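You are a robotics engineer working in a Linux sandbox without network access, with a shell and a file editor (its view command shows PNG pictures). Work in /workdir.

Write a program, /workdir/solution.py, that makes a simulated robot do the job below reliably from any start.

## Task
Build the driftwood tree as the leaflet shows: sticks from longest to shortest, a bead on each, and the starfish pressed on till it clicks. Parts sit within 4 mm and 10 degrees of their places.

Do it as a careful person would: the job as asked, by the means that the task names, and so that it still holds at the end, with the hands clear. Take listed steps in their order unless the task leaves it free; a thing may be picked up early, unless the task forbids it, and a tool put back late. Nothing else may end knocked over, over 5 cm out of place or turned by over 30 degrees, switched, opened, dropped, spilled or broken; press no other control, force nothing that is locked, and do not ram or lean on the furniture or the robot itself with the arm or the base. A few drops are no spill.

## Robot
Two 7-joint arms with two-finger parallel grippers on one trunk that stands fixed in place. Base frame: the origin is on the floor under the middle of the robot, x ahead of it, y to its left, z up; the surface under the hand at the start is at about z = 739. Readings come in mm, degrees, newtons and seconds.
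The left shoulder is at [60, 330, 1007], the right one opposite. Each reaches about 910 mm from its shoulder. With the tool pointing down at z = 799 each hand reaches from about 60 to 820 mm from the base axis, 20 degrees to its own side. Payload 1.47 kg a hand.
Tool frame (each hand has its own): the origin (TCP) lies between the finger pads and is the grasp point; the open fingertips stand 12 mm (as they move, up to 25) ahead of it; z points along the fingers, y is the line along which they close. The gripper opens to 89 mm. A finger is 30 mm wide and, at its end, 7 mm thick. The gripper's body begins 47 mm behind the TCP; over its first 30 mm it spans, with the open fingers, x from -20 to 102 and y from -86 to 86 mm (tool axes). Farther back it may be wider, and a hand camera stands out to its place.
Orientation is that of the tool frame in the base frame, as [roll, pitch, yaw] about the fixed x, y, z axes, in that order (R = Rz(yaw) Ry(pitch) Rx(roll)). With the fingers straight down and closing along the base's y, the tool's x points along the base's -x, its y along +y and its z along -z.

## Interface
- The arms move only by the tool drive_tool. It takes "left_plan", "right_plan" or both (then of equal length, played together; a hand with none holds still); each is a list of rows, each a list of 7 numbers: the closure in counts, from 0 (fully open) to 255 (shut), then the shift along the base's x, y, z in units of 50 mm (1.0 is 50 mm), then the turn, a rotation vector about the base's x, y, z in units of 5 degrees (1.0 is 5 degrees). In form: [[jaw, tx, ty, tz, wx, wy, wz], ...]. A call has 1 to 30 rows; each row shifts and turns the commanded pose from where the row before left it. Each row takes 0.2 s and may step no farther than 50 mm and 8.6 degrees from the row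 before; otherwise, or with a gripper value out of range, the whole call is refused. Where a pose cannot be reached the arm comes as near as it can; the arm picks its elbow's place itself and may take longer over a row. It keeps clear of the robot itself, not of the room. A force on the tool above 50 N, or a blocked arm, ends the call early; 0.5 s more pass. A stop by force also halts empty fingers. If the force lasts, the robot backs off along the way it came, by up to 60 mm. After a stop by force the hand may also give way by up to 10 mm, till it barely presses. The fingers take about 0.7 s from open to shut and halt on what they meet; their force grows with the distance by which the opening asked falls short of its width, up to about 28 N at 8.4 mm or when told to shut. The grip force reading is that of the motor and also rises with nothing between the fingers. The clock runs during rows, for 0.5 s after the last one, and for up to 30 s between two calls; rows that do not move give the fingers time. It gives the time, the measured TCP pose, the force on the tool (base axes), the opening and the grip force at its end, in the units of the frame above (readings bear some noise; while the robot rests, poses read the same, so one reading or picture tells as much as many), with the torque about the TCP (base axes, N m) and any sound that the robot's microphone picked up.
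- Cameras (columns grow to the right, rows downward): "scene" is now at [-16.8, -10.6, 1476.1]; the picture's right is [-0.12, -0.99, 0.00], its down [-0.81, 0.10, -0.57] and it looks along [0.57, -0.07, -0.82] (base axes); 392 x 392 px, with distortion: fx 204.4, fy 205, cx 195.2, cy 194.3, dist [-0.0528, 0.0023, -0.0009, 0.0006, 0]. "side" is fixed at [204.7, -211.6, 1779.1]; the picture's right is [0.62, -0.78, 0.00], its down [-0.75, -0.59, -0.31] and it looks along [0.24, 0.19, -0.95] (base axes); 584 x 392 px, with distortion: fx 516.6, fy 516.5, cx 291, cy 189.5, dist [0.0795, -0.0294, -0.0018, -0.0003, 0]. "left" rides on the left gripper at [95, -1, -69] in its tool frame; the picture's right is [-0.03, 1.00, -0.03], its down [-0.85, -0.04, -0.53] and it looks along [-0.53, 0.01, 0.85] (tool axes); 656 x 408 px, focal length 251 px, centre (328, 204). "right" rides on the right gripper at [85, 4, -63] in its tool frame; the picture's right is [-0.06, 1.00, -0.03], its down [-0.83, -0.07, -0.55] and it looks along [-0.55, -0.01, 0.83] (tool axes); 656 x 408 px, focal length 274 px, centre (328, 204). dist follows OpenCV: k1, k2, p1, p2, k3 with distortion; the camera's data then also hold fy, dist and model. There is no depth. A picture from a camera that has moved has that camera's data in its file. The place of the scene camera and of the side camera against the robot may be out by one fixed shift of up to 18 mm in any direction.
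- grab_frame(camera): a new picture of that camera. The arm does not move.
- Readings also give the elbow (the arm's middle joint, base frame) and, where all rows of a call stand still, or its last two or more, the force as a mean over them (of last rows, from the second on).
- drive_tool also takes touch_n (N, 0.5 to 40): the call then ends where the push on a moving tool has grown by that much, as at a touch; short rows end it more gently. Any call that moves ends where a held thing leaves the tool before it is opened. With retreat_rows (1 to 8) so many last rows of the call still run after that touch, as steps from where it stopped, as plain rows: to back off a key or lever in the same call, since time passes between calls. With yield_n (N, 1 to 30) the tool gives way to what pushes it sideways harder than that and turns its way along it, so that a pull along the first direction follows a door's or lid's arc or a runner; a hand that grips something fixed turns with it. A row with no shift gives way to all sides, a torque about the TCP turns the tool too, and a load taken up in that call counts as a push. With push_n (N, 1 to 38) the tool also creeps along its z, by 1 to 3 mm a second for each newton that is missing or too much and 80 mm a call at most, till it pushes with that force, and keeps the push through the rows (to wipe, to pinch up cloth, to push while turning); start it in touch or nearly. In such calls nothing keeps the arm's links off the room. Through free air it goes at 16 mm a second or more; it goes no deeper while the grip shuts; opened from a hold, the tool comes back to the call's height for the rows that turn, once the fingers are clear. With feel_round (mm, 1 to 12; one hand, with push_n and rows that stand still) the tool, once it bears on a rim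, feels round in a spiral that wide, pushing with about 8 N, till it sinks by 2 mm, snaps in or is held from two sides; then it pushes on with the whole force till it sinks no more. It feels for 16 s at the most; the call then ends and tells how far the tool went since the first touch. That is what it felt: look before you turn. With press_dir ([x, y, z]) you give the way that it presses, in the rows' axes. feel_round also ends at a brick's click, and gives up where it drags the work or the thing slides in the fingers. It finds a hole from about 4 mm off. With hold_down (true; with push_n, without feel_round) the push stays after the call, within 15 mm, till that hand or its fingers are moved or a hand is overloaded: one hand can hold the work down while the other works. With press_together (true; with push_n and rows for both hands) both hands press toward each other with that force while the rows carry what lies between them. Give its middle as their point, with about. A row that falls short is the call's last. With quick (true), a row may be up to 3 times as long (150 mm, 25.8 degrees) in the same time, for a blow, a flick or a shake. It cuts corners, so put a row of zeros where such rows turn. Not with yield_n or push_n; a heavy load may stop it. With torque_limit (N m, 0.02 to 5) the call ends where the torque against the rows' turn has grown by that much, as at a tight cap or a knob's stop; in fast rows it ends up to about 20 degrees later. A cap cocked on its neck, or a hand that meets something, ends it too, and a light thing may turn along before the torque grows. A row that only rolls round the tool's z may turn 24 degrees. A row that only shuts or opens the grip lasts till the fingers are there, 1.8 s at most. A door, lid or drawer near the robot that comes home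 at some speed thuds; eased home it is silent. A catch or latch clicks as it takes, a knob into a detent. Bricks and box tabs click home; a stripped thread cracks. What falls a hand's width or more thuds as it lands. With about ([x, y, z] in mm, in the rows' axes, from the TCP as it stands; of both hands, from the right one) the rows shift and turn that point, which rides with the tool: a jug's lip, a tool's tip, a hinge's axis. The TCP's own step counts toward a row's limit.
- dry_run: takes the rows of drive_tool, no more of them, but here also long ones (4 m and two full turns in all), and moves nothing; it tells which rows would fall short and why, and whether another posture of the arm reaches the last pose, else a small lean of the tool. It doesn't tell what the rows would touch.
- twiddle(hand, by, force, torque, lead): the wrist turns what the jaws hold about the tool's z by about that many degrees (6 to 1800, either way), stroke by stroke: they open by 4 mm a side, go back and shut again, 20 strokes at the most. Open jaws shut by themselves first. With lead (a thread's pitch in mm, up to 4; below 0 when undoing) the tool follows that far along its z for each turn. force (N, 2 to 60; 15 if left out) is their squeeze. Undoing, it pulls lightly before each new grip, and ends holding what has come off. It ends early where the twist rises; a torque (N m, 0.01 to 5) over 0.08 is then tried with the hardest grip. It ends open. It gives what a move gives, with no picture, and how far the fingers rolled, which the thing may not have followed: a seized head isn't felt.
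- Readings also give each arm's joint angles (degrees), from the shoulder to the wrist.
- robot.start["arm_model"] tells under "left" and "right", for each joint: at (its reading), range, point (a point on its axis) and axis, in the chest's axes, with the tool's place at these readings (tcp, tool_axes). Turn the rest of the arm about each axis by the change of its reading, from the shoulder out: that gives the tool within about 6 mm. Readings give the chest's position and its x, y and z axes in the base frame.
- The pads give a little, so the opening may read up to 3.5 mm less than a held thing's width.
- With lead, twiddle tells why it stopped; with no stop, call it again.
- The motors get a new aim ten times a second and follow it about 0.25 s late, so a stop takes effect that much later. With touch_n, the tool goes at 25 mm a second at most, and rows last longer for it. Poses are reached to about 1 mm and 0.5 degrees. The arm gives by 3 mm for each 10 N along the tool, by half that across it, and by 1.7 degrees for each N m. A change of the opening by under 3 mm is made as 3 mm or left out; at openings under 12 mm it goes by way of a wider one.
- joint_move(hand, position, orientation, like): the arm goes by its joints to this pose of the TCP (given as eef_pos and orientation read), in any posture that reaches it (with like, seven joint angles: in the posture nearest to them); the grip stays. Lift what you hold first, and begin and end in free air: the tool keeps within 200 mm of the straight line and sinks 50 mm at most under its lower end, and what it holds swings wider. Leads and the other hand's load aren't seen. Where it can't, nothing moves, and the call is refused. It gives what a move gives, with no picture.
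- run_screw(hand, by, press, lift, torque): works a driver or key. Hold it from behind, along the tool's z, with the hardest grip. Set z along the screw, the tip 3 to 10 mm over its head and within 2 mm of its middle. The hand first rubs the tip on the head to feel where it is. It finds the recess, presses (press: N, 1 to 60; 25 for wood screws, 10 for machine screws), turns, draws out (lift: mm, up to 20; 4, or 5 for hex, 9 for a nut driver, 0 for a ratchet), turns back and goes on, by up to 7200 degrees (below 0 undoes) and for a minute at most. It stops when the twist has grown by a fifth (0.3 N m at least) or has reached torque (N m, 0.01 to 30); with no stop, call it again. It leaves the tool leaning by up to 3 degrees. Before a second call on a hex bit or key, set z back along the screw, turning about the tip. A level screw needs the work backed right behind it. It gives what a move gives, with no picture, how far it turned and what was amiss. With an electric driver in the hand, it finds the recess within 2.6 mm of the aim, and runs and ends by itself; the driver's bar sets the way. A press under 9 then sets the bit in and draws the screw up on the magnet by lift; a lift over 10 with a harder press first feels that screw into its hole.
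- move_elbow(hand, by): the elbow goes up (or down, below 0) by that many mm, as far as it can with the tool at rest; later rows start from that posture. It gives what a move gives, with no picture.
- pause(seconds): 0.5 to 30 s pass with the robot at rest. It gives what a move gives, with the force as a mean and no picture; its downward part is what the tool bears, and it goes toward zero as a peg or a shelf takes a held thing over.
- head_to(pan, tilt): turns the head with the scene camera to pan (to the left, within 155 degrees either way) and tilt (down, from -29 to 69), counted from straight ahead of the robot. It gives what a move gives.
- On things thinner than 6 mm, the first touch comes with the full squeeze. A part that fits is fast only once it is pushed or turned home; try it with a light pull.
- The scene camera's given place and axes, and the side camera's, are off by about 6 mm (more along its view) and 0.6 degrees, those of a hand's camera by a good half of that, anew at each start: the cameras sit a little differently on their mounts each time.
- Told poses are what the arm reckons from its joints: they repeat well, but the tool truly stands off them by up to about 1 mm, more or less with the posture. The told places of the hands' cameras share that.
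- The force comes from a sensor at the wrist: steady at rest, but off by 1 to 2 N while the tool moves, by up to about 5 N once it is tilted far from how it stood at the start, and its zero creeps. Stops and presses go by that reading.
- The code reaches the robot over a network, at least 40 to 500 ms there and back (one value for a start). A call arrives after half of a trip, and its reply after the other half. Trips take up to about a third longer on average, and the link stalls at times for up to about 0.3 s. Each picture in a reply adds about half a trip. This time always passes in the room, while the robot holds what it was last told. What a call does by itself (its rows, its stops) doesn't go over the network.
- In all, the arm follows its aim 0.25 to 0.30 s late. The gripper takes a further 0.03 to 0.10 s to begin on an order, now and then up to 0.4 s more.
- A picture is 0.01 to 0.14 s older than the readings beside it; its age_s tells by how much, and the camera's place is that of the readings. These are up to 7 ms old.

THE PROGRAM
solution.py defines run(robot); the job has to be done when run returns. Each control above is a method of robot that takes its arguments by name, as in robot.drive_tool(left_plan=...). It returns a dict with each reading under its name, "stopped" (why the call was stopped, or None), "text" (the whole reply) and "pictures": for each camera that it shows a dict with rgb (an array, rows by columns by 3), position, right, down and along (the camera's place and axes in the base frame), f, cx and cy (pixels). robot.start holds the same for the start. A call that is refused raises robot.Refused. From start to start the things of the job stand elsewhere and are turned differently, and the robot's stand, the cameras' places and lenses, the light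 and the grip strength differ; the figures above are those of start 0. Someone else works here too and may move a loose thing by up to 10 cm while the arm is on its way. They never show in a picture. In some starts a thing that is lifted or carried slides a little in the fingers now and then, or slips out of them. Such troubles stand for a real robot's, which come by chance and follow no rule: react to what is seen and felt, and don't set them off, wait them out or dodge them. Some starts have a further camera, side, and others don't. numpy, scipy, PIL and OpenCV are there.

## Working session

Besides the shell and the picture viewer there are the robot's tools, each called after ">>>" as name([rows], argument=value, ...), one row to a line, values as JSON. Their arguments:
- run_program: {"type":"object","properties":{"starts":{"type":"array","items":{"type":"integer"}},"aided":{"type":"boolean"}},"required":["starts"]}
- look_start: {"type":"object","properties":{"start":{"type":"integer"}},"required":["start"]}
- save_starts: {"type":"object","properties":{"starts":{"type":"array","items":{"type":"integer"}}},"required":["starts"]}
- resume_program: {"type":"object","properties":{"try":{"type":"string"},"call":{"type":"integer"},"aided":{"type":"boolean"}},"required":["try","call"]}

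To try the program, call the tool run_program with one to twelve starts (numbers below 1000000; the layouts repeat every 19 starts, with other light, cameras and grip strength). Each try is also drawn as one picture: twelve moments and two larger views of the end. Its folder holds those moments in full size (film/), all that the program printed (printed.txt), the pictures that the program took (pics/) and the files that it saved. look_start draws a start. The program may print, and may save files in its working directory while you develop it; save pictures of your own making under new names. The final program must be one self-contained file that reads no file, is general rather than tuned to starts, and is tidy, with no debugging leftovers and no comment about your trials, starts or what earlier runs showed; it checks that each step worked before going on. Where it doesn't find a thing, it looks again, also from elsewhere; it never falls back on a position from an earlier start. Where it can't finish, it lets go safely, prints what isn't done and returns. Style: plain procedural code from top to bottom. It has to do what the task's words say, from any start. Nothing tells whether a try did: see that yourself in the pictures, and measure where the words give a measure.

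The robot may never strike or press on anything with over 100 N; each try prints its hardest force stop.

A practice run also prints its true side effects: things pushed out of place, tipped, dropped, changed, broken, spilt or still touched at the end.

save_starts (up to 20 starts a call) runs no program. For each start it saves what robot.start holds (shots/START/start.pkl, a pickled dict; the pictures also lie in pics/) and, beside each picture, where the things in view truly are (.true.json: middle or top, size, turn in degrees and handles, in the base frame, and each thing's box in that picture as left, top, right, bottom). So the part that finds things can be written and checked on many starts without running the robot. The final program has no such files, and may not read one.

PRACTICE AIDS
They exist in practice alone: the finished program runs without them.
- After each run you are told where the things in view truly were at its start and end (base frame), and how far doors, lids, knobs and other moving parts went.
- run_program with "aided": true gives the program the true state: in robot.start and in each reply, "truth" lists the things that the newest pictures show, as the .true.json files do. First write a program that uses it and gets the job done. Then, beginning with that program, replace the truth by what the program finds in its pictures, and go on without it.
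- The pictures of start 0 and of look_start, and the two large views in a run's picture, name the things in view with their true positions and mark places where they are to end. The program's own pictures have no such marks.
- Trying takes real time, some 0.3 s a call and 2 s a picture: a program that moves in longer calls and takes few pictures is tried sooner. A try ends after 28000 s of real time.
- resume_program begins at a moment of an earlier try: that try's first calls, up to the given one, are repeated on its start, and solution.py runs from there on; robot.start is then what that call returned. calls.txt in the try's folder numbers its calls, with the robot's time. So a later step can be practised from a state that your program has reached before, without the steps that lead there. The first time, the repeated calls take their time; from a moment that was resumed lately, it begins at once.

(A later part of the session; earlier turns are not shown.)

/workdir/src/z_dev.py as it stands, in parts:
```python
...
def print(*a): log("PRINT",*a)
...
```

>>> run_program(starts=[161,162,163,164,165,166,167,168,169,170,171,172])

```text
start 161: the program ran to its end; ended at 1139 s after 670 calls; force stops 0; side effects: none; picture: runs/065_start161/film.png
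truly, at the start (base frame, mm): stone tree base middle [467.0, 77.0, 876.0], turned -110.0 degrees; driftwood stick middle [454.0, 302.0, 746.0], turned -88.0 degrees; sea glass bead middle [385.0, -112.0, 743.0], turned 38.0 degrees; driftwood stick middle [617.0, -28.0, 746.0], turned -76.0 degrees; sea glass bead middle [350.0, -180.0, 743.0], turned -7.0 degrees; driftwood stick middle [602.0, 311.0, 746.0], turned -94.0 degrees; sea glass bead middle [474.0, -208.0, 743.0], turned 55.0 degrees; driftwood stick middle [351.0, 150.0, 746.0], turned 92.0 degrees; sea glass bead middle [375.0, -43.0, 743.0], turned 106.0 degrees; driftwood stick middle [574.0, -65.0, 746.0], turned -83.0 degrees; sea glass bead middle [330.0, -127.0, 743.0], turned -118.0 degrees; driftwood stick middle [308.0, 362.0, 746.0], turned 153.0 degrees; sea glass bead middle [462.0, -27.0, 743.0], turned -114.0 degrees; driftwood stick middle [544.0, 221.0, 746.0], turned -106.0 degrees; sea glass bead middle [353.0, 30.0, 743.0], turned 120.0 degrees; starfish topper middle [483.0, -133.0, 792.0], turned -80.0 degrees
truly, at the end (base frame, mm): stone tree base middle [467.0, 77.0, 876.0], turned -109.0 degrees; driftwood stick middle [466.0, 77.0, 789.0], turned -109.0 degrees; sea glass bead middle [466.0, 77.0, 804.0], turned 30.0 degrees; driftwood stick middle [466.0, 76.0, 820.0], turned 95.0 degrees; sea glass bead middle [467.0, 77.0, 835.0], turned -13.0 degrees; driftwood stick middle [466.0, 77.0, 850.0], turned 52.0 degrees; sea glass bead middle [467.0, 76.0, 866.0], turned 46.0 degrees; driftwood stick middle [467.0, 77.0, 881.0], turned 85.0 degrees; sea glass bead middle [466.0, 77.0, 897.0], turned 60.0 degrees; driftwood stick middle [466.0, 77.0, 912.0], turned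 -131.0 degrees; sea glass bead middle [467.0, 77.0, 928.0], turned -85.0 degrees; driftwood stick middle [466.0, 77.0, 943.0], turned -93.0 degrees; sea glass bead middle [466.0, 76.0, 959.0], turned -162.0 degrees; driftwood stick middle [467.0, 77.0, 974.0], turned -109.0 degrees; sea glass bead middle [466.0, 76.0, 990.0], turned 103.0 degrees; starfish topper middle [467.0, 77.0, 1038.0], turned -110.0 degrees
Setback: the next part is not in sight.
The tree is built.

start 162: the program ran to its end; ended at 961 s after 618 calls; force stops 0; side effects: none; picture: runs/065_start162/film.png
truly, at the start (base frame, mm): stone tree base middle [517.0, -43.0, 873.0], turned -106.0 degrees; driftwood stick middle [339.0, 198.0, 745.0], turned -88.0 degrees; sea glass bead middle [455.0, -170.0, 742.0], turned -180.0 degrees; driftwood stick middle [622.0, -185.0, 745.0], turned -91.0 degrees; sea glass bead middle [394.0, -172.0, 742.0], turned -21.0 degrees; driftwood stick middle [477.0, 195.0, 745.0], turned 84.0 degrees; sea glass bead middle [355.0, -214.0, 742.0], turned -127.0 degrees; driftwood stick middle [583.0, 252.0, 745.0], turned 86.0 degrees; sea glass bead middle [465.0, -228.0, 742.0], turned -37.0 degrees; driftwood stick middle [308.0, -54.0, 745.0], turned 130.0 degrees; sea glass bead middle [611.0, 7.0, 742.0], turned 77.0 degrees; driftwood stick middle [411.0, -34.0, 745.0], turned -87.0 degrees; sea glass bead middle [333.0, -256.0, 742.0], turned 170.0 degrees; driftwood stick middle [391.0, 153.0, 745.0], turned 80.0 degrees; sea glass bead middle [424.0, -137.0, 742.0], turned 37.0 degrees; starfish topper middle [511.0, -245.0, 790.0], turned 171.0 degrees
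truly, at the end (base frame, mm): stone tree base middle [517.0, -43.0, 873.0], turned -106.0 degrees; driftwood stick middle [517.0, -44.0, 787.0], turned -106.0 degrees; sea glass bead middle [517.0, -43.0, 986.0], turned -179.0 degrees; driftwood stick middle [517.0, -43.0, 817.0], turned -82.0 degrees; sea glass bead middle [517.0, -43.0, 833.0], turned 0.0 degrees; driftwood stick middle [517.0, -44.0, 848.0], turned -125.0 degrees; sea glass bead middle [517.0, -43.0, 863.0], turned -112.0 degrees; driftwood stick middle [517.0, -43.0, 878.0], turned 88.0 degrees; sea glass bead middle [517.0, -43.0, 894.0], turned -48.0 degrees; driftwood stick middle [518.0, -43.0, 909.0], turned 53.0 degrees; sea glass bead middle [517.0, -43.0, 924.0], turned 64.0 degrees; driftwood stick middle [517.0, -43.0, 940.0], turned -90.0 degrees; sea glass bead middle [517.0, -43.0, 955.0], turned -180.0 degrees; driftwood stick middle [517.0, -43.0, 970.0], turned 74.0 degrees; sea glass bead middle [516.0, -43.0, 802.0], turned 44.0 degrees; starfish topper middle [517.0, -43.0, 1033.0], turned -109.0 degrees
Setback: the fingers are empty.
The tree is built.

start 163: the program ran to its end; ended at 996 s after 628 calls; force stops 0; side effects: none; picture: runs/065_start163/film.png
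truly, at the start (base frame, mm): stone tree base middle [620.0, 84.0, 879.0], turned -69.0 degrees; driftwood stick middle [721.0, 305.0, 753.0], turned 85.0 degrees; sea glass bead middle [449.0, -133.0, 750.0], turned 108.0 degrees; driftwood stick middle [442.0, 217.0, 753.0], turned -90.0 degrees; sea glass bead middle [392.0, -106.0, 750.0], turned -147.0 degrees; driftwood stick middle [612.0, 302.0, 753.0], turned 99.0 degrees; sea glass bead middle [459.0, -204.0, 750.0], turned 7.0 degrees; driftwood stick middle [655.0, -164.0, 753.0], turned 107.0 degrees; sea glass bead middle [705.0, 11.0, 750.0], turned 59.0 degrees; driftwood stick middle [520.0, 235.0, 753.0], turned -90.0 degrees; sea glass bead middle [503.0, 111.0, 750.0], turned -86.0 degrees; driftwood stick middle [464.0, 20.0, 753.0], turned -88.0 degrees; sea glass bead middle [498.0, -190.0, 750.0], turned 58.0 degrees; driftwood stick middle [529.0, -76.0, 753.0], turned 4.0 degrees; sea glass bead middle [400.0, -5.0, 750.0], turned 102.0 degrees; starfish topper middle [594.0, -189.0, 798.0], turned 64.0 degrees
truly, at the end (base frame, mm): stone tree base middle [620.0, 84.0, 879.0], turned -68.0 degrees; driftwood stick middle [620.0, 85.0, 794.0], turned -68.0 degrees; sea glass bead middle [619.0, 84.0, 810.0], turned 123.0 degrees; driftwood stick middle [619.0, 84.0, 825.0], turned -44.0 degrees; sea glass bead middle [619.0, 84.0, 840.0], turned -120.0 degrees; driftwood stick middle [619.0, 84.0, 855.0], turned 94.0 degrees; sea glass bead middle [619.0, 84.0, 870.0], turned 14.0 degrees; driftwood stick middle [619.0, 84.0, 885.0], turned -54.0 degrees; sea glass bead middle [619.0, 84.0, 900.0], turned 42.0 degrees; driftwood stick middle [619.0, 84.0, 915.0], turned -89.0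 degrees; sea glass bead middle [619.0, 84.0, 930.0], turned -84.0 degrees; driftwood stick middle [619.0, 85.0, 945.0], turned -53.0 degrees; sea glass bead middle [619.0, 84.0, 960.0], turned 69.0 degrees; driftwood stick middle [620.0, 84.0, 976.0], turned -68.0 degrees; sea glass bead middle [619.0, 84.0, 991.0], turned 116.0 degrees; starfish topper middle [620.0, 84.0, 1038.0], turned -68.0 degrees
The tree is built.

start 164: the program ran to its end; ended at 1207 s after 678 calls; force stops 0; side effects: none; picture: runs/065_start164/film.png
truly, at the start (base frame, mm): stone tree base middle [524.0, -56.0, 862.0], turned -115.0 degrees; driftwood stick middle [559.0, 148.0, 741.0], turned -104.0 degrees; sea glass bead middle [606.0, -149.0, 739.0], turned 140.0 degrees; driftwood stick middle [419.0, 186.0, 741.0], turned 36.0 degrees; sea glass bead middle [391.0, 55.0, 739.0], turned 141.0 degrees; driftwood stick middle [666.0, 90.0, 741.0], turned 64.0 degrees; sea glass bead middle [489.0, 111.0, 739.0], turned -141.0 degrees; driftwood stick middle [613.0, -225.0, 741.0], turned -147.0 degrees; sea glass bead middle [333.0, -158.0, 739.0], turned 49.0 degrees; driftwood stick middle [402.0, -287.0, 741.0], turned -168.0 degrees; sea glass bead middle [355.0, -46.0, 739.0], turned -71.0 degrees; driftwood stick middle [796.0, 214.0, 741.0], turned 24.0 degrees; sea glass bead middle [649.0, -81.0, 739.0], turned 13.0 degrees; driftwood stick middle [383.0, 7.0, 741.0], turned -168.0 degrees; sea glass bead middle [416.0, -101.0, 739.0], turned 101.0 degrees; starfish topper middle [463.0, -188.0, 784.0], turned 38.0 degrees
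truly, at the end (base frame, mm): stone tree base middle [524.0, -55.0, 862.0], turned -115.0 degrees; driftwood stick middle [524.0, -55.0, 781.0], turned -116.0 degrees; sea glass bead middle [524.0, -55.0, 969.0], turned 77.0 degrees; driftwood stick middle [524.0, -55.0, 810.0], turned -92.0 degrees; sea glass bead middle [524.0, -56.0, 911.0], turned 89.0 degrees; driftwood stick middle [524.0, -55.0, 839.0], turned -135.0 degrees; sea glass bead middle [524.0, -55.0, 853.0], turned -106.0 degrees; driftwood stick middle [525.0, -56.0, 868.0], turned -102.0 degrees; sea glass bead middle [524.0, -55.0, 882.0], turned 90.0 degrees; driftwood stick middle [523.0, -56.0, 896.0], turned -138.0 degrees; sea glass bead middle [524.0, -55.0, 824.0], turned -8.0 degrees; driftwood stick middle [524.0, -56.0, 925.0], turned -100.0 degrees; sea glass bead middle [524.0, -55.0, 940.0], turned -25.0 degrees; driftwood stick middle [524.0, -55.0, 954.0], turned -116.0 degrees; sea glass bead middle [524.0, -55.0, 796.0], turned 99.0 degrees; starfish topper middle [524.0, -55.0, 1014.0], turned 63.0 degrees
Setback: the fingers are empty.
Setback: the next part is not in sight.
The tree is built.

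start 165: the program ran to its end; ended at 879 s after 561 calls; force stops 0; side effects: none; picture: runs/065_start165/film.png
truly, at the start (base frame, mm): stone tree base middle [532.0, -32.0, 862.0], turned -80.0 degrees; driftwood stick middle [331.0, 162.0, 739.0], turned -103.0 degrees; sea glass bead middle [655.0, -127.0, 737.0], turned 19.0 degrees; driftwood stick middle [660.0, 142.0, 739.0], turned 86.0 degrees; sea glass bead middle [351.0, 6.0, 737.0], turned 152.0 degrees; driftwood stick middle [511.0, 191.0, 739.0], turned -89.0 degrees; sea glass bead middle [392.0, -80.0, 737.0], turned 148.0 degrees; driftwood stick middle [401.0, 114.0, 739.0], turned 79.0 degrees; sea glass bead middle [413.0, -135.0, 737.0], turned -52.0 degrees; driftwood stick middle [628.0, -243.0, 739.0], turned 71.0 degrees; sea glass bead middle [303.0, -163.0, 737.0], turned -42.0 degrees; driftwood stick middle [590.0, 165.0, 739.0], turned 76.0 degrees; sea glass bead middle [430.0, -254.0, 737.0], turned -162.0 degrees; driftwood stick middle [521.0, -183.0, 739.0], turned 178.0 degrees; sea glass bead middle [458.0, -301.0, 737.0], turned 129.0 degrees; starfish topper middle [514.0, -312.0, 783.0], turned -155.0 degrees
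truly, at the end (base frame, mm): stone tree base middle [533.0, -32.0, 862.0], turned -80.0 degrees; driftwood stick middle [532.0, -32.0, 780.0], turned -79.0 degrees; sea glass bead middle [533.0, -32.0, 971.0], turned 15.0 degrees; driftwood stick middle [532.0, -32.0, 809.0], turned 125.0 degrees; sea glass bead middle [532.0, -32.0, 912.0], turned 110.0 degrees; driftwood stick middle [533.0, -33.0, 838.0], turned 82.0 degrees; sea glass bead middle [533.0, -32.0, 941.0], turned -165.0 degrees; driftwood stick middle [533.0, -32.0, 868.0], turned 116.0 degrees; sea glass bead middle [532.0, -32.0, 794.0], turned -28.0 degrees; driftwood stick middle [533.0, -32.0, 897.0], turned 79.0 degrees; sea glass bead middle [533.0, -32.0, 824.0], turned 4.0 degrees; driftwood stick middle [533.0, -32.0, 926.0], turned 117.0 degrees; sea glass bead middle [532.0, -32.0, 853.0], turned -128.0 degrees; driftwood stick middle [532.0, -31.0, 956.0], turned 101.0 degrees; sea glass bead middle [532.0, -31.0, 882.0], turned 157.0 degrees; starfish topper middle [533.0, -32.0, 1016.0], turned -79.0 degrees
The tree is built.

start 166: the program ran to its end; ended at 944 s after 625 calls; force stops 0; side effects: none; picture: runs/065_start166/film.png
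truly, at the start (base frame, mm): stone tree base middle [404.0, 60.0, 866.0], turned 111.0 degrees; driftwood stick middle [342.0, 236.0, 752.0], turned -100.0 degrees; sea glass bead middle [414.0, -182.0, 750.0], turned -90.0 degrees; driftwood stick middle [507.0, 266.0, 752.0], turned -72.0 degrees; sea glass bead middle [515.0, -213.0, 750.0], turned -179.0 degrees; driftwood stick middle [720.0, 328.0, 752.0], turned 10.0 degrees; sea glass bead middle [443.0, -225.0, 750.0], turned 137.0 degrees; driftwood stick middle [625.0, -160.0, 752.0], turned -92.0 degrees; sea glass bead middle [424.0, -36.0, 750.0], turned 127.0 degrees; driftwood stick middle [590.0, 118.0, 752.0], turned -45.0 degrees; sea glass bead middle [316.0, -44.0, 750.0], turned -20.0 degrees; driftwood stick middle [402.0, 199.0, 752.0], turned 108.0 degrees; sea glass bead middle [574.0, -10.0, 750.0], turned -127.0 degrees; driftwood stick middle [581.0, 301.0, 752.0], turned 18.0 degrees; sea glass bead middle [343.0, -170.0, 750.0], turned 15.0 degrees; starfish topper middle [450.0, -99.0, 793.0], turned 159.0 degrees
truly, at the end (base frame, mm): stone tree base middle [404.0, 61.0, 866.0], turned 111.0 degrees; driftwood stick middle [404.0, 61.0, 790.0], turned -68.0 degrees; sea glass bead middle [405.0, 61.0, 885.0], turned -122.0 degrees; driftwood stick middle [404.0, 61.0, 817.0], turned -45.0 degrees; sea glass bead middle [405.0, 61.0, 912.0], turned -134.0 degrees; driftwood stick middle [404.0, 61.0, 844.0], turned -87.0 degrees; sea glass bead middle [404.0, 61.0, 858.0], turned 93.0 degrees; driftwood stick middle [404.0, 60.0, 871.0], turned -54.0 degrees; sea glass bead middle [404.0, 60.0, 967.0], turned 26.0 degrees; driftwood stick middle [404.0, 60.0, 898.0],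 turned -90.0 degrees; sea glass bead middle [404.0, 61.0, 831.0], turned -68.0 degrees; driftwood stick middle [404.0, 61.0, 926.0], turned 128.0 degrees; sea glass bead middle [404.0, 60.0, 939.0], turned 170.0 degrees; driftwood stick middle [404.0, 61.0, 953.0], turned -68.0 degrees; sea glass bead middle [404.0, 61.0, 804.0], turned 2.0 degrees; starfish topper middle [404.0, 61.0, 1009.0], turned 111.0 degrees
Setback: the fingers are empty.
The tree is built.

start 167: the program ran to its end; ended at 1204 s after 638 calls; force stops 0; side effects: none; picture: runs/065_start167/film.png
truly, at the start (base frame, mm): stone tree base middle [424.0, -20.0, 877.0], turned 17.0 degrees; driftwood stick middle [348.0, 213.0, 756.0], turned 81.0 degrees; sea glass bead middle [420.0, -164.0, 754.0], turned 160.0 degrees; driftwood stick middle [473.0, 231.0, 756.0], turned 101.0 degrees; sea glass bead middle [286.0, -34.0, 754.0], turned 157.0 degrees; driftwood stick middle [470.0, -228.0, 756.0], turned 3.0 degrees; sea glass bead middle [550.0, -9.0, 754.0], turned -21.0 degrees; driftwood stick middle [556.0, 226.0, 756.0], turned -66.0 degrees; sea glass bead middle [364.0, -253.0, 754.0], turned 143.0 degrees; driftwood stick middle [254.0, 114.0, 756.0], turned -103.0 degrees; sea glass bead middle [371.0, -312.0, 754.0], turned -98.0 degrees; driftwood stick middle [556.0, -118.0, 756.0], turned -26.0 degrees; sea glass bead middle [381.0, -156.0, 754.0], turned 53.0 degrees; driftwood stick middle [287.0, -175.0, 756.0], turned 119.0 degrees; sea glass bead middle [338.0, -98.0, 754.0], turned -6.0 degrees; starfish topper middle [644.0, -283.0, 799.0], turned -98.0 degrees
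truly, at the end (base frame, mm): stone tree base middle [424.0, -20.0, 877.0], turned 17.0 degrees; driftwood stick middle [423.0, -21.0, 796.0], turned 18.0 degrees; sea glass bead middle [423.0, -20.0, 810.0], turned 101.0 degrees; driftwood stick middle [424.0, -20.0, 825.0], turned -138.0 degrees; sea glass bead middle [423.0, -20.0, 926.0], turned 135.0 degrees; driftwood stick middle [423.0, -20.0, 854.0], turned -2.0 degrees; sea glass bead middle [423.0, -20.0, 868.0], turned 27.0 degrees; driftwood stick middle [423.0, -20.0, 883.0], turned 32.0 degrees; sea glass bead middle [423.0, -20.0, 897.0], turned 125.0 degrees; driftwood stick middle [424.0, -20.0, 911.0], turned 176.0 degrees; sea glass bead middle [423.0, -20.0, 839.0], turned -104.0 degrees; driftwood stick middle [424.0, -20.0, 940.0], turned -147.0 degrees; sea glass bead middle [424.0, -20.0, 955.0], turned 7.0 degrees; driftwood stick middle [424.0, -20.0, 969.0], turned -162.0 degrees; sea glass bead middle [424.0, -20.0, 984.0], turned -115.0 degrees; starfish topper middle [424.0, -20.0, 1029.0], turned -162.0 degrees
The tree is built.

start 168: the program ran to its end; ended at 1284 s after 731 calls; force stops 0; side effects: none; picture: runs/065_start168/film.png
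truly, at the start (base frame, mm): stone tree base middle [513.0, -99.0, 861.0], turned 69.0 degrees; driftwood stick middle [495.0, 114.0, 747.0], turned -111.0 degrees; sea glass bead middle [385.0, -73.0, 745.0], turned 71.0 degrees; driftwood stick middle [560.0, -290.0, 747.0], turned -90.0 degrees; sea glass bead middle [333.0, -115.0, 745.0], turned -98.0 degrees; driftwood stick middle [613.0, 102.0, 747.0], turned -86.0 degrees; sea glass bead middle [616.0, -127.0, 745.0], turned -137.0 degrees; driftwood stick middle [447.0, 115.0, 747.0], turned 69.0 degrees; sea glass bead middle [296.0, -36.0, 745.0], turned 124.0 degrees; driftwood stick middle [349.0, 62.0, 747.0], turned 86.0 degrees; sea glass bead middle [583.0, -420.0, 745.0], turned 85.0 degrees; driftwood stick middle [564.0, 80.0, 747.0], turned -72.0 degrees; sea glass bead middle [344.0, -382.0, 745.0], turned 5.0 degrees; driftwood stick middle [306.0, -244.0, 747.0], turned -59.0 degrees; sea glass bead middle [380.0, -272.0, 745.0], turned 164.0 degrees; starfish topper middle [496.0, -306.0, 787.0], turned -102.0 degrees
truly, at the end (base frame, mm): stone tree base middle [513.0, -99.0, 861.0], turned 69.0 degrees; driftwood stick middle [512.0, -99.0, 784.0], turned -111.0 degrees; sea glass bead middle [513.0, -99.0, 879.0], turned 71.0 degrees; driftwood stick middle [513.0, -99.0, 811.0], turned -85.0 degrees; sea glass bead middle [512.0, -99.0, 825.0], turned -67.0 degrees; driftwood stick middle [512.0, -99.0, 838.0], turned 50.0 degrees; sea glass bead middle [513.0, -99.0, 933.0], turned 176.0 degrees; driftwood stick middle [513.0, -99.0, 865.0], turned -97.0 degrees; sea glass bead middle [513.0, -99.0, 960.0], turned 175.0 degrees; driftwood stick middle [513.0, -99.0, 892.0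], turned 47.0 degrees; sea glass bead middle [513.0, -99.0, 906.0], turned 117.0 degrees; driftwood stick middle [513.0, -99.0, 920.0], turned -95.0 degrees; sea glass bead middle [512.0, -99.0, 852.0], turned 43.0 degrees; driftwood stick middle [513.0, -99.0, 947.0], turned -111.0 degrees; sea glass bead middle [512.0, -99.0, 798.0], turned -180.0 degrees; starfish topper middle [513.0, -99.0, 1003.0], turned -111.0 degrees
Setback: the fingers are empty.
Setback: the fingers are empty.
Setback: the next part is not in sight.
The tree is built.

start 169: the program ran to its end; ended at 1070 s after 583 calls; force stops 0; side effects: none; picture: runs/065_start169/film.png
truly, at the start (base frame, mm): stone tree base middle [502.0, 77.0, 880.0], turned -106.0 degrees; driftwood stick middle [512.0, 313.0, 755.0], turned -61.0 degrees; sea glass bead middle [457.0, -48.0, 752.0], turned 63.0 degrees; driftwood stick middle [608.0, 219.0, 755.0], turned 102.0 degrees; sea glass bead middle [546.0, -133.0, 752.0], turned 41.0 degrees; driftwood stick middle [653.0, -132.0, 755.0], turned -87.0 degrees; sea glass bead middle [609.0, 95.0, 752.0], turned -88.0 degrees; driftwood stick middle [369.0, 292.0, 755.0], turned 92.0 degrees; sea glass bead middle [308.0, 1.0, 752.0], turned 90.0 degrees; driftwood stick middle [418.0, 256.0, 755.0], turned -82.0 degrees; sea glass bead middle [317.0, 89.0, 752.0], turned 10.0 degrees; driftwood stick middle [378.0, 130.0, 755.0], turned -43.0 degrees; sea glass bead middle [304.0, 157.0, 752.0], turned -117.0 degrees; driftwood stick middle [583.0, -42.0, 755.0], turned 83.0 degrees; sea glass bead middle [330.0, -124.0, 752.0], turned -149.0 degrees; starfish topper middle [482.0, -110.0, 799.0], turned 105.0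 degrees
truly, at the end (base frame, mm): stone tree base middle [502.0, 77.0, 880.0], turned -106.0 degrees; driftwood stick middle [502.0, 77.0, 796.0], turned -105.0 degrees; sea glass bead middle [502.0, 76.0, 900.0], turned 106.0 degrees; driftwood stick middle [501.0, 77.0, 826.0], turned 98.0 degrees; sea glass bead middle [502.0, 76.0, 930.0], turned -18.0 degrees; driftwood stick middle [502.0, 76.0, 855.0], turned -124.0 degrees; sea glass bead middle [501.0, 77.0, 960.0], turned -135.0 degrees; driftwood stick middle [502.0, 76.0, 885.0], turned 89.0 degrees; sea glass bead middle [502.0, 77.0, 989.0], turned 44.0 degrees; driftwood stick middle [503.0, 77.0, 915.0], turned 53.0 degrees; sea glass bead middle [502.0, 77.0, 840.0], turned -44.0 degrees; driftwood stick middle [502.0, 77.0, 945.0], turned -90.0 degrees; sea glass bead middle [502.0, 77.0, 870.0], turned -144.0 degrees; driftwood stick middle [502.0, 77.0, 975.0], turned 75.0 degrees; sea glass bead middle [501.0, 77.0, 811.0], turned -121.0 degrees; starfish topper middle [502.0, 77.0, 1036.0], turned 74.0 degrees
The tree is built.

start 170: the program ran to its end; ended at 840 s after 540 calls; force stops 0; side effects: none; picture: runs/065_start170/film.png
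truly, at the start (base frame, mm): stone tree base middle [523.0, 59.0, 870.0], turned -69.0 degrees; driftwood stick middle [414.0, 206.0, 746.0], turned 91.0 degrees; sea glass bead middle [326.0, 307.0, 744.0], turned 73.0 degrees; driftwood stick middle [517.0, 258.0, 746.0], turned 98.0 degrees; sea glass bead middle [404.0, -15.0, 744.0], turned -43.0 degrees; driftwood stick middle [457.0, -133.0, 746.0], turned 4.0 degrees; sea glass bead middle [384.0, 63.0, 744.0], turned 71.0 degrees; driftwood stick middle [629.0, 265.0, 746.0], turned -87.0 degrees; sea glass bead middle [609.0, 70.0, 744.0], turned 136.0 degrees; driftwood stick middle [579.0, 237.0, 746.0], turned 82.0 degrees; sea glass bead middle [344.0, -141.0, 744.0], turned 26.0 degrees; driftwood stick middle [456.0, 333.0, 746.0], turned -75.0 degrees; sea glass bead middle [479.0, 211.0, 744.0], turned -90.0 degrees; driftwood stick middle [713.0, -218.0, 746.0], turned -11.0 degrees; sea glass bead middle [334.0, 7.0, 744.0], turned 54.0 degrees; starfish topper middle [553.0, -181.0, 790.0], turned 34.0 degrees
truly, at the end (base frame, mm): stone tree base middle [523.0, 60.0, 870.0], turned -69.0 degrees; driftwood stick middle [523.0, 60.0, 787.0], turned 112.0 degrees; sea glass bead middle [523.0, 60.0, 802.0], turned 45.0 degrees; driftwood stick middle [523.0, 60.0, 817.0], turned 135.0 degrees; sea glass bead middle [523.0, 60.0, 831.0], turned -14.0 degrees; driftwood stick middle [523.0, 60.0, 846.0], turned -87.0 degrees; sea glass bead middle [523.0, 59.0, 861.0], turned 44.0 degrees; driftwood stick middle [523.0, 60.0, 876.0], turned -56.0 degrees; sea glass bead middle [523.0, 59.0, 890.0], turned -179.0 degrees; driftwood stick middle [522.0, 59.0, 905.0], turned 90.0 degrees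; sea glass bead middle [522.0, 60.0, 920.0], turned 58.0 degrees; driftwood stick middle [523.0, 60.0, 935.0], turned -52.0 degrees; sea glass bead middle [522.0, 60.0, 949.0], turned -75.0 degrees; driftwood stick middle [523.0, 59.0, 964.0], turned 111.0 degrees; sea glass bead middle [523.0, 59.0, 979.0], turned 24.0 degrees; starfish topper middle [523.0, 60.0, 1025.0], turned 112.0 degrees
The tree is built.

start 171: the program ran to its end; ended at 945 s after 605 calls; force stops 0; side effects: none; picture: runs/065_start171/film.png
truly, at the start (base frame, mm): stone tree base middle [559.0, -106.0, 862.0], turned -113.0 degrees; driftwood stick middle [625.0, 208.0, 747.0], turned -4.0 degrees; sea glass bead middle [446.0, -260.0, 745.0], turned -138.0 degrees; driftwood stick middle [437.0, 72.0, 747.0], turned -103.0 degrees; sea glass bead middle [578.0, -377.0, 745.0], turned -44.0 degrees; driftwood stick middle [528.0, 74.0, 747.0], turned -124.0 degrees; sea glass bead middle [377.0, -373.0, 745.0], turned -166.0 degrees; driftwood stick middle [622.0, -266.0, 747.0], turned -116.0 degrees; sea glass bead middle [455.0, -89.0, 745.0], turned 159.0 degrees; driftwood stick middle [364.0, 75.0, 747.0], turned -90.0 degrees; sea glass bead middle [665.0, -50.0, 745.0], turned -161.0 degrees; driftwood stick middle [470.0, -198.0, 747.0], turned 171.0 degrees; sea glass bead middle [656.0, -87.0, 745.0], turned 90.0 degrees; driftwood stick middle [660.0, 120.0, 747.0], turned 4.0 degrees; sea glass bead middle [671.0, -361.0, 745.0], turned 53.0 degrees; starfish topper middle [452.0, -313.0, 788.0], turned 10.0 degrees
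truly, at the end (base frame, mm): stone tree base middle [559.0, -106.0, 862.0], turned -113.0 degrees; driftwood stick middle [558.0, -106.0, 785.0], turned 68.0 degrees; sea glass bead middle [558.0, -105.0, 799.0], turned -126.0 degrees; driftwood stick middle [558.0, -106.0, 812.0], turned -89.0 degrees; sea glass bead middle [558.0, -106.0, 908.0], turned -90.0 degrees; driftwood stick middle [558.0, -106.0, 840.0], turned -131.0 degrees; sea glass bead middle [558.0, -106.0, 853.0], turned -167.0 degrees; driftwood stick middle [559.0, -106.0, 867.0], turned -98.0 degrees; sea glass bead middle [558.0, -106.0, 964.0], turned 160.0 degrees; driftwood stick middle [558.0, -106.0, 895.0], turned -133.0 degrees; sea glass bead middle [558.0, -106.0, 826.0], turned -134.0 degrees; driftwood stick middle [559.0, -106.0, 922.0], turned 84.0 degrees; sea glass bead middle [558.0, -106.0, 936.0], turned 19.0 degrees; driftwood stick middle [559.0, -106.0, 950.0], turned 69.0 degrees; sea glass bead middle [559.0, -106.0, 881.0], turned 81.0 degrees; starfish topper middle [559.0, -106.0, 1006.0], turned 67.0 degrees
The tree is built.

start 172: the program ran to its end; ended at 894 s after 595 calls; force stops 0; side effects: none; picture: runs/065_start172/film.png
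truly, at the start (base frame, mm): stone tree base middle [490.0, 5.0, 860.0], turned 171.0 degrees; driftwood stick middle [583.0, 96.0, 744.0], turned 91.0 degrees; sea glass bead middle [394.0, -186.0, 742.0], turned -64.0 degrees; driftwood stick middle [453.0, 190.0, 744.0], turned -99.0 degrees; sea glass bead middle [347.0, -233.0, 742.0], turned 112.0 degrees; driftwood stick middle [333.0, 277.0, 744.0], turned 141.0 degrees; sea glass bead middle [357.0, -83.0, 742.0], turned -158.0 degrees; driftwood stick middle [596.0, -168.0, 744.0], turned -83.0 degrees; sea glass bead middle [609.0, -26.0, 742.0], turned 66.0 degrees; driftwood stick middle [298.0, 99.0, 744.0], turned 172.0 degrees; sea glass bead middle [447.0, -206.0, 742.0], turned -95.0 degrees; driftwood stick middle [545.0, 264.0, 744.0], turned -173.0 degrees; sea glass bead middle [297.0, -153.0, 742.0], turned -25.0 degrees; driftwood stick middle [435.0, -112.0, 744.0], turned 5.0 degrees; sea glass bead middle [378.0, -154.0, 742.0], turned 66.0 degrees; starfish topper middle [538.0, -243.0, 785.0], turned -56.0 degrees
truly, at the end (base frame, mm): stone tree base middle [490.0, 5.0, 860.0], turned 171.0 degrees; driftwood stick middle [490.0, 5.0, 782.0], turned 172.0 degrees; sea glass bead middle [490.0, 5.0, 796.0], turned -31.0 degrees; driftwood stick middle [490.0, 6.0, 810.0], turned 15.0 degrees; sea glass bead middle [490.0, 5.0, 907.0], turned 151.0 degrees; driftwood stick middle [490.0, 5.0, 838.0], turned 153.0 degrees; sea glass bead middle [490.0, 5.0, 934.0], turned -161.0 degrees; driftwood stick middle [490.0, 5.0, 865.0], turned -174.0 degrees; sea glass bead middle [490.0, 5.0, 879.0], turned 1.0 degrees; driftwood stick middle [490.0, 6.0, 893.0], turned 150.0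 degrees; sea glass bead middle [490.0, 5.0, 824.0], turned -75.0 degrees; driftwood stick middle [490.0, 5.0, 920.0], turned -173.0 degrees; sea glass bead middle [490.0, 5.0, 851.0], turned 15.0 degrees; driftwood stick middle [490.0, 5.0, 948.0], turned -8.0 degrees; sea glass bead middle [490.0, 5.0, 962.0], turned 98.0 degrees; starfish topper middle [490.0, 5.0, 1005.0], turned 170.0 degrees
The tree is built.
```

```bash
cd /workdir && wc -l solution.py && (cmp solution.py clean_065.py && echo same_as_065 || find . -name 'clean_065.py') && python3 -c "import ast;ast.parse(open('solution.py').read());print('parses')" && grep -nE "open\(|pickle|truth|imwrite|\.save\(" solution.py | head
```

```text
1797 solution.py
same_as_065
parses
```

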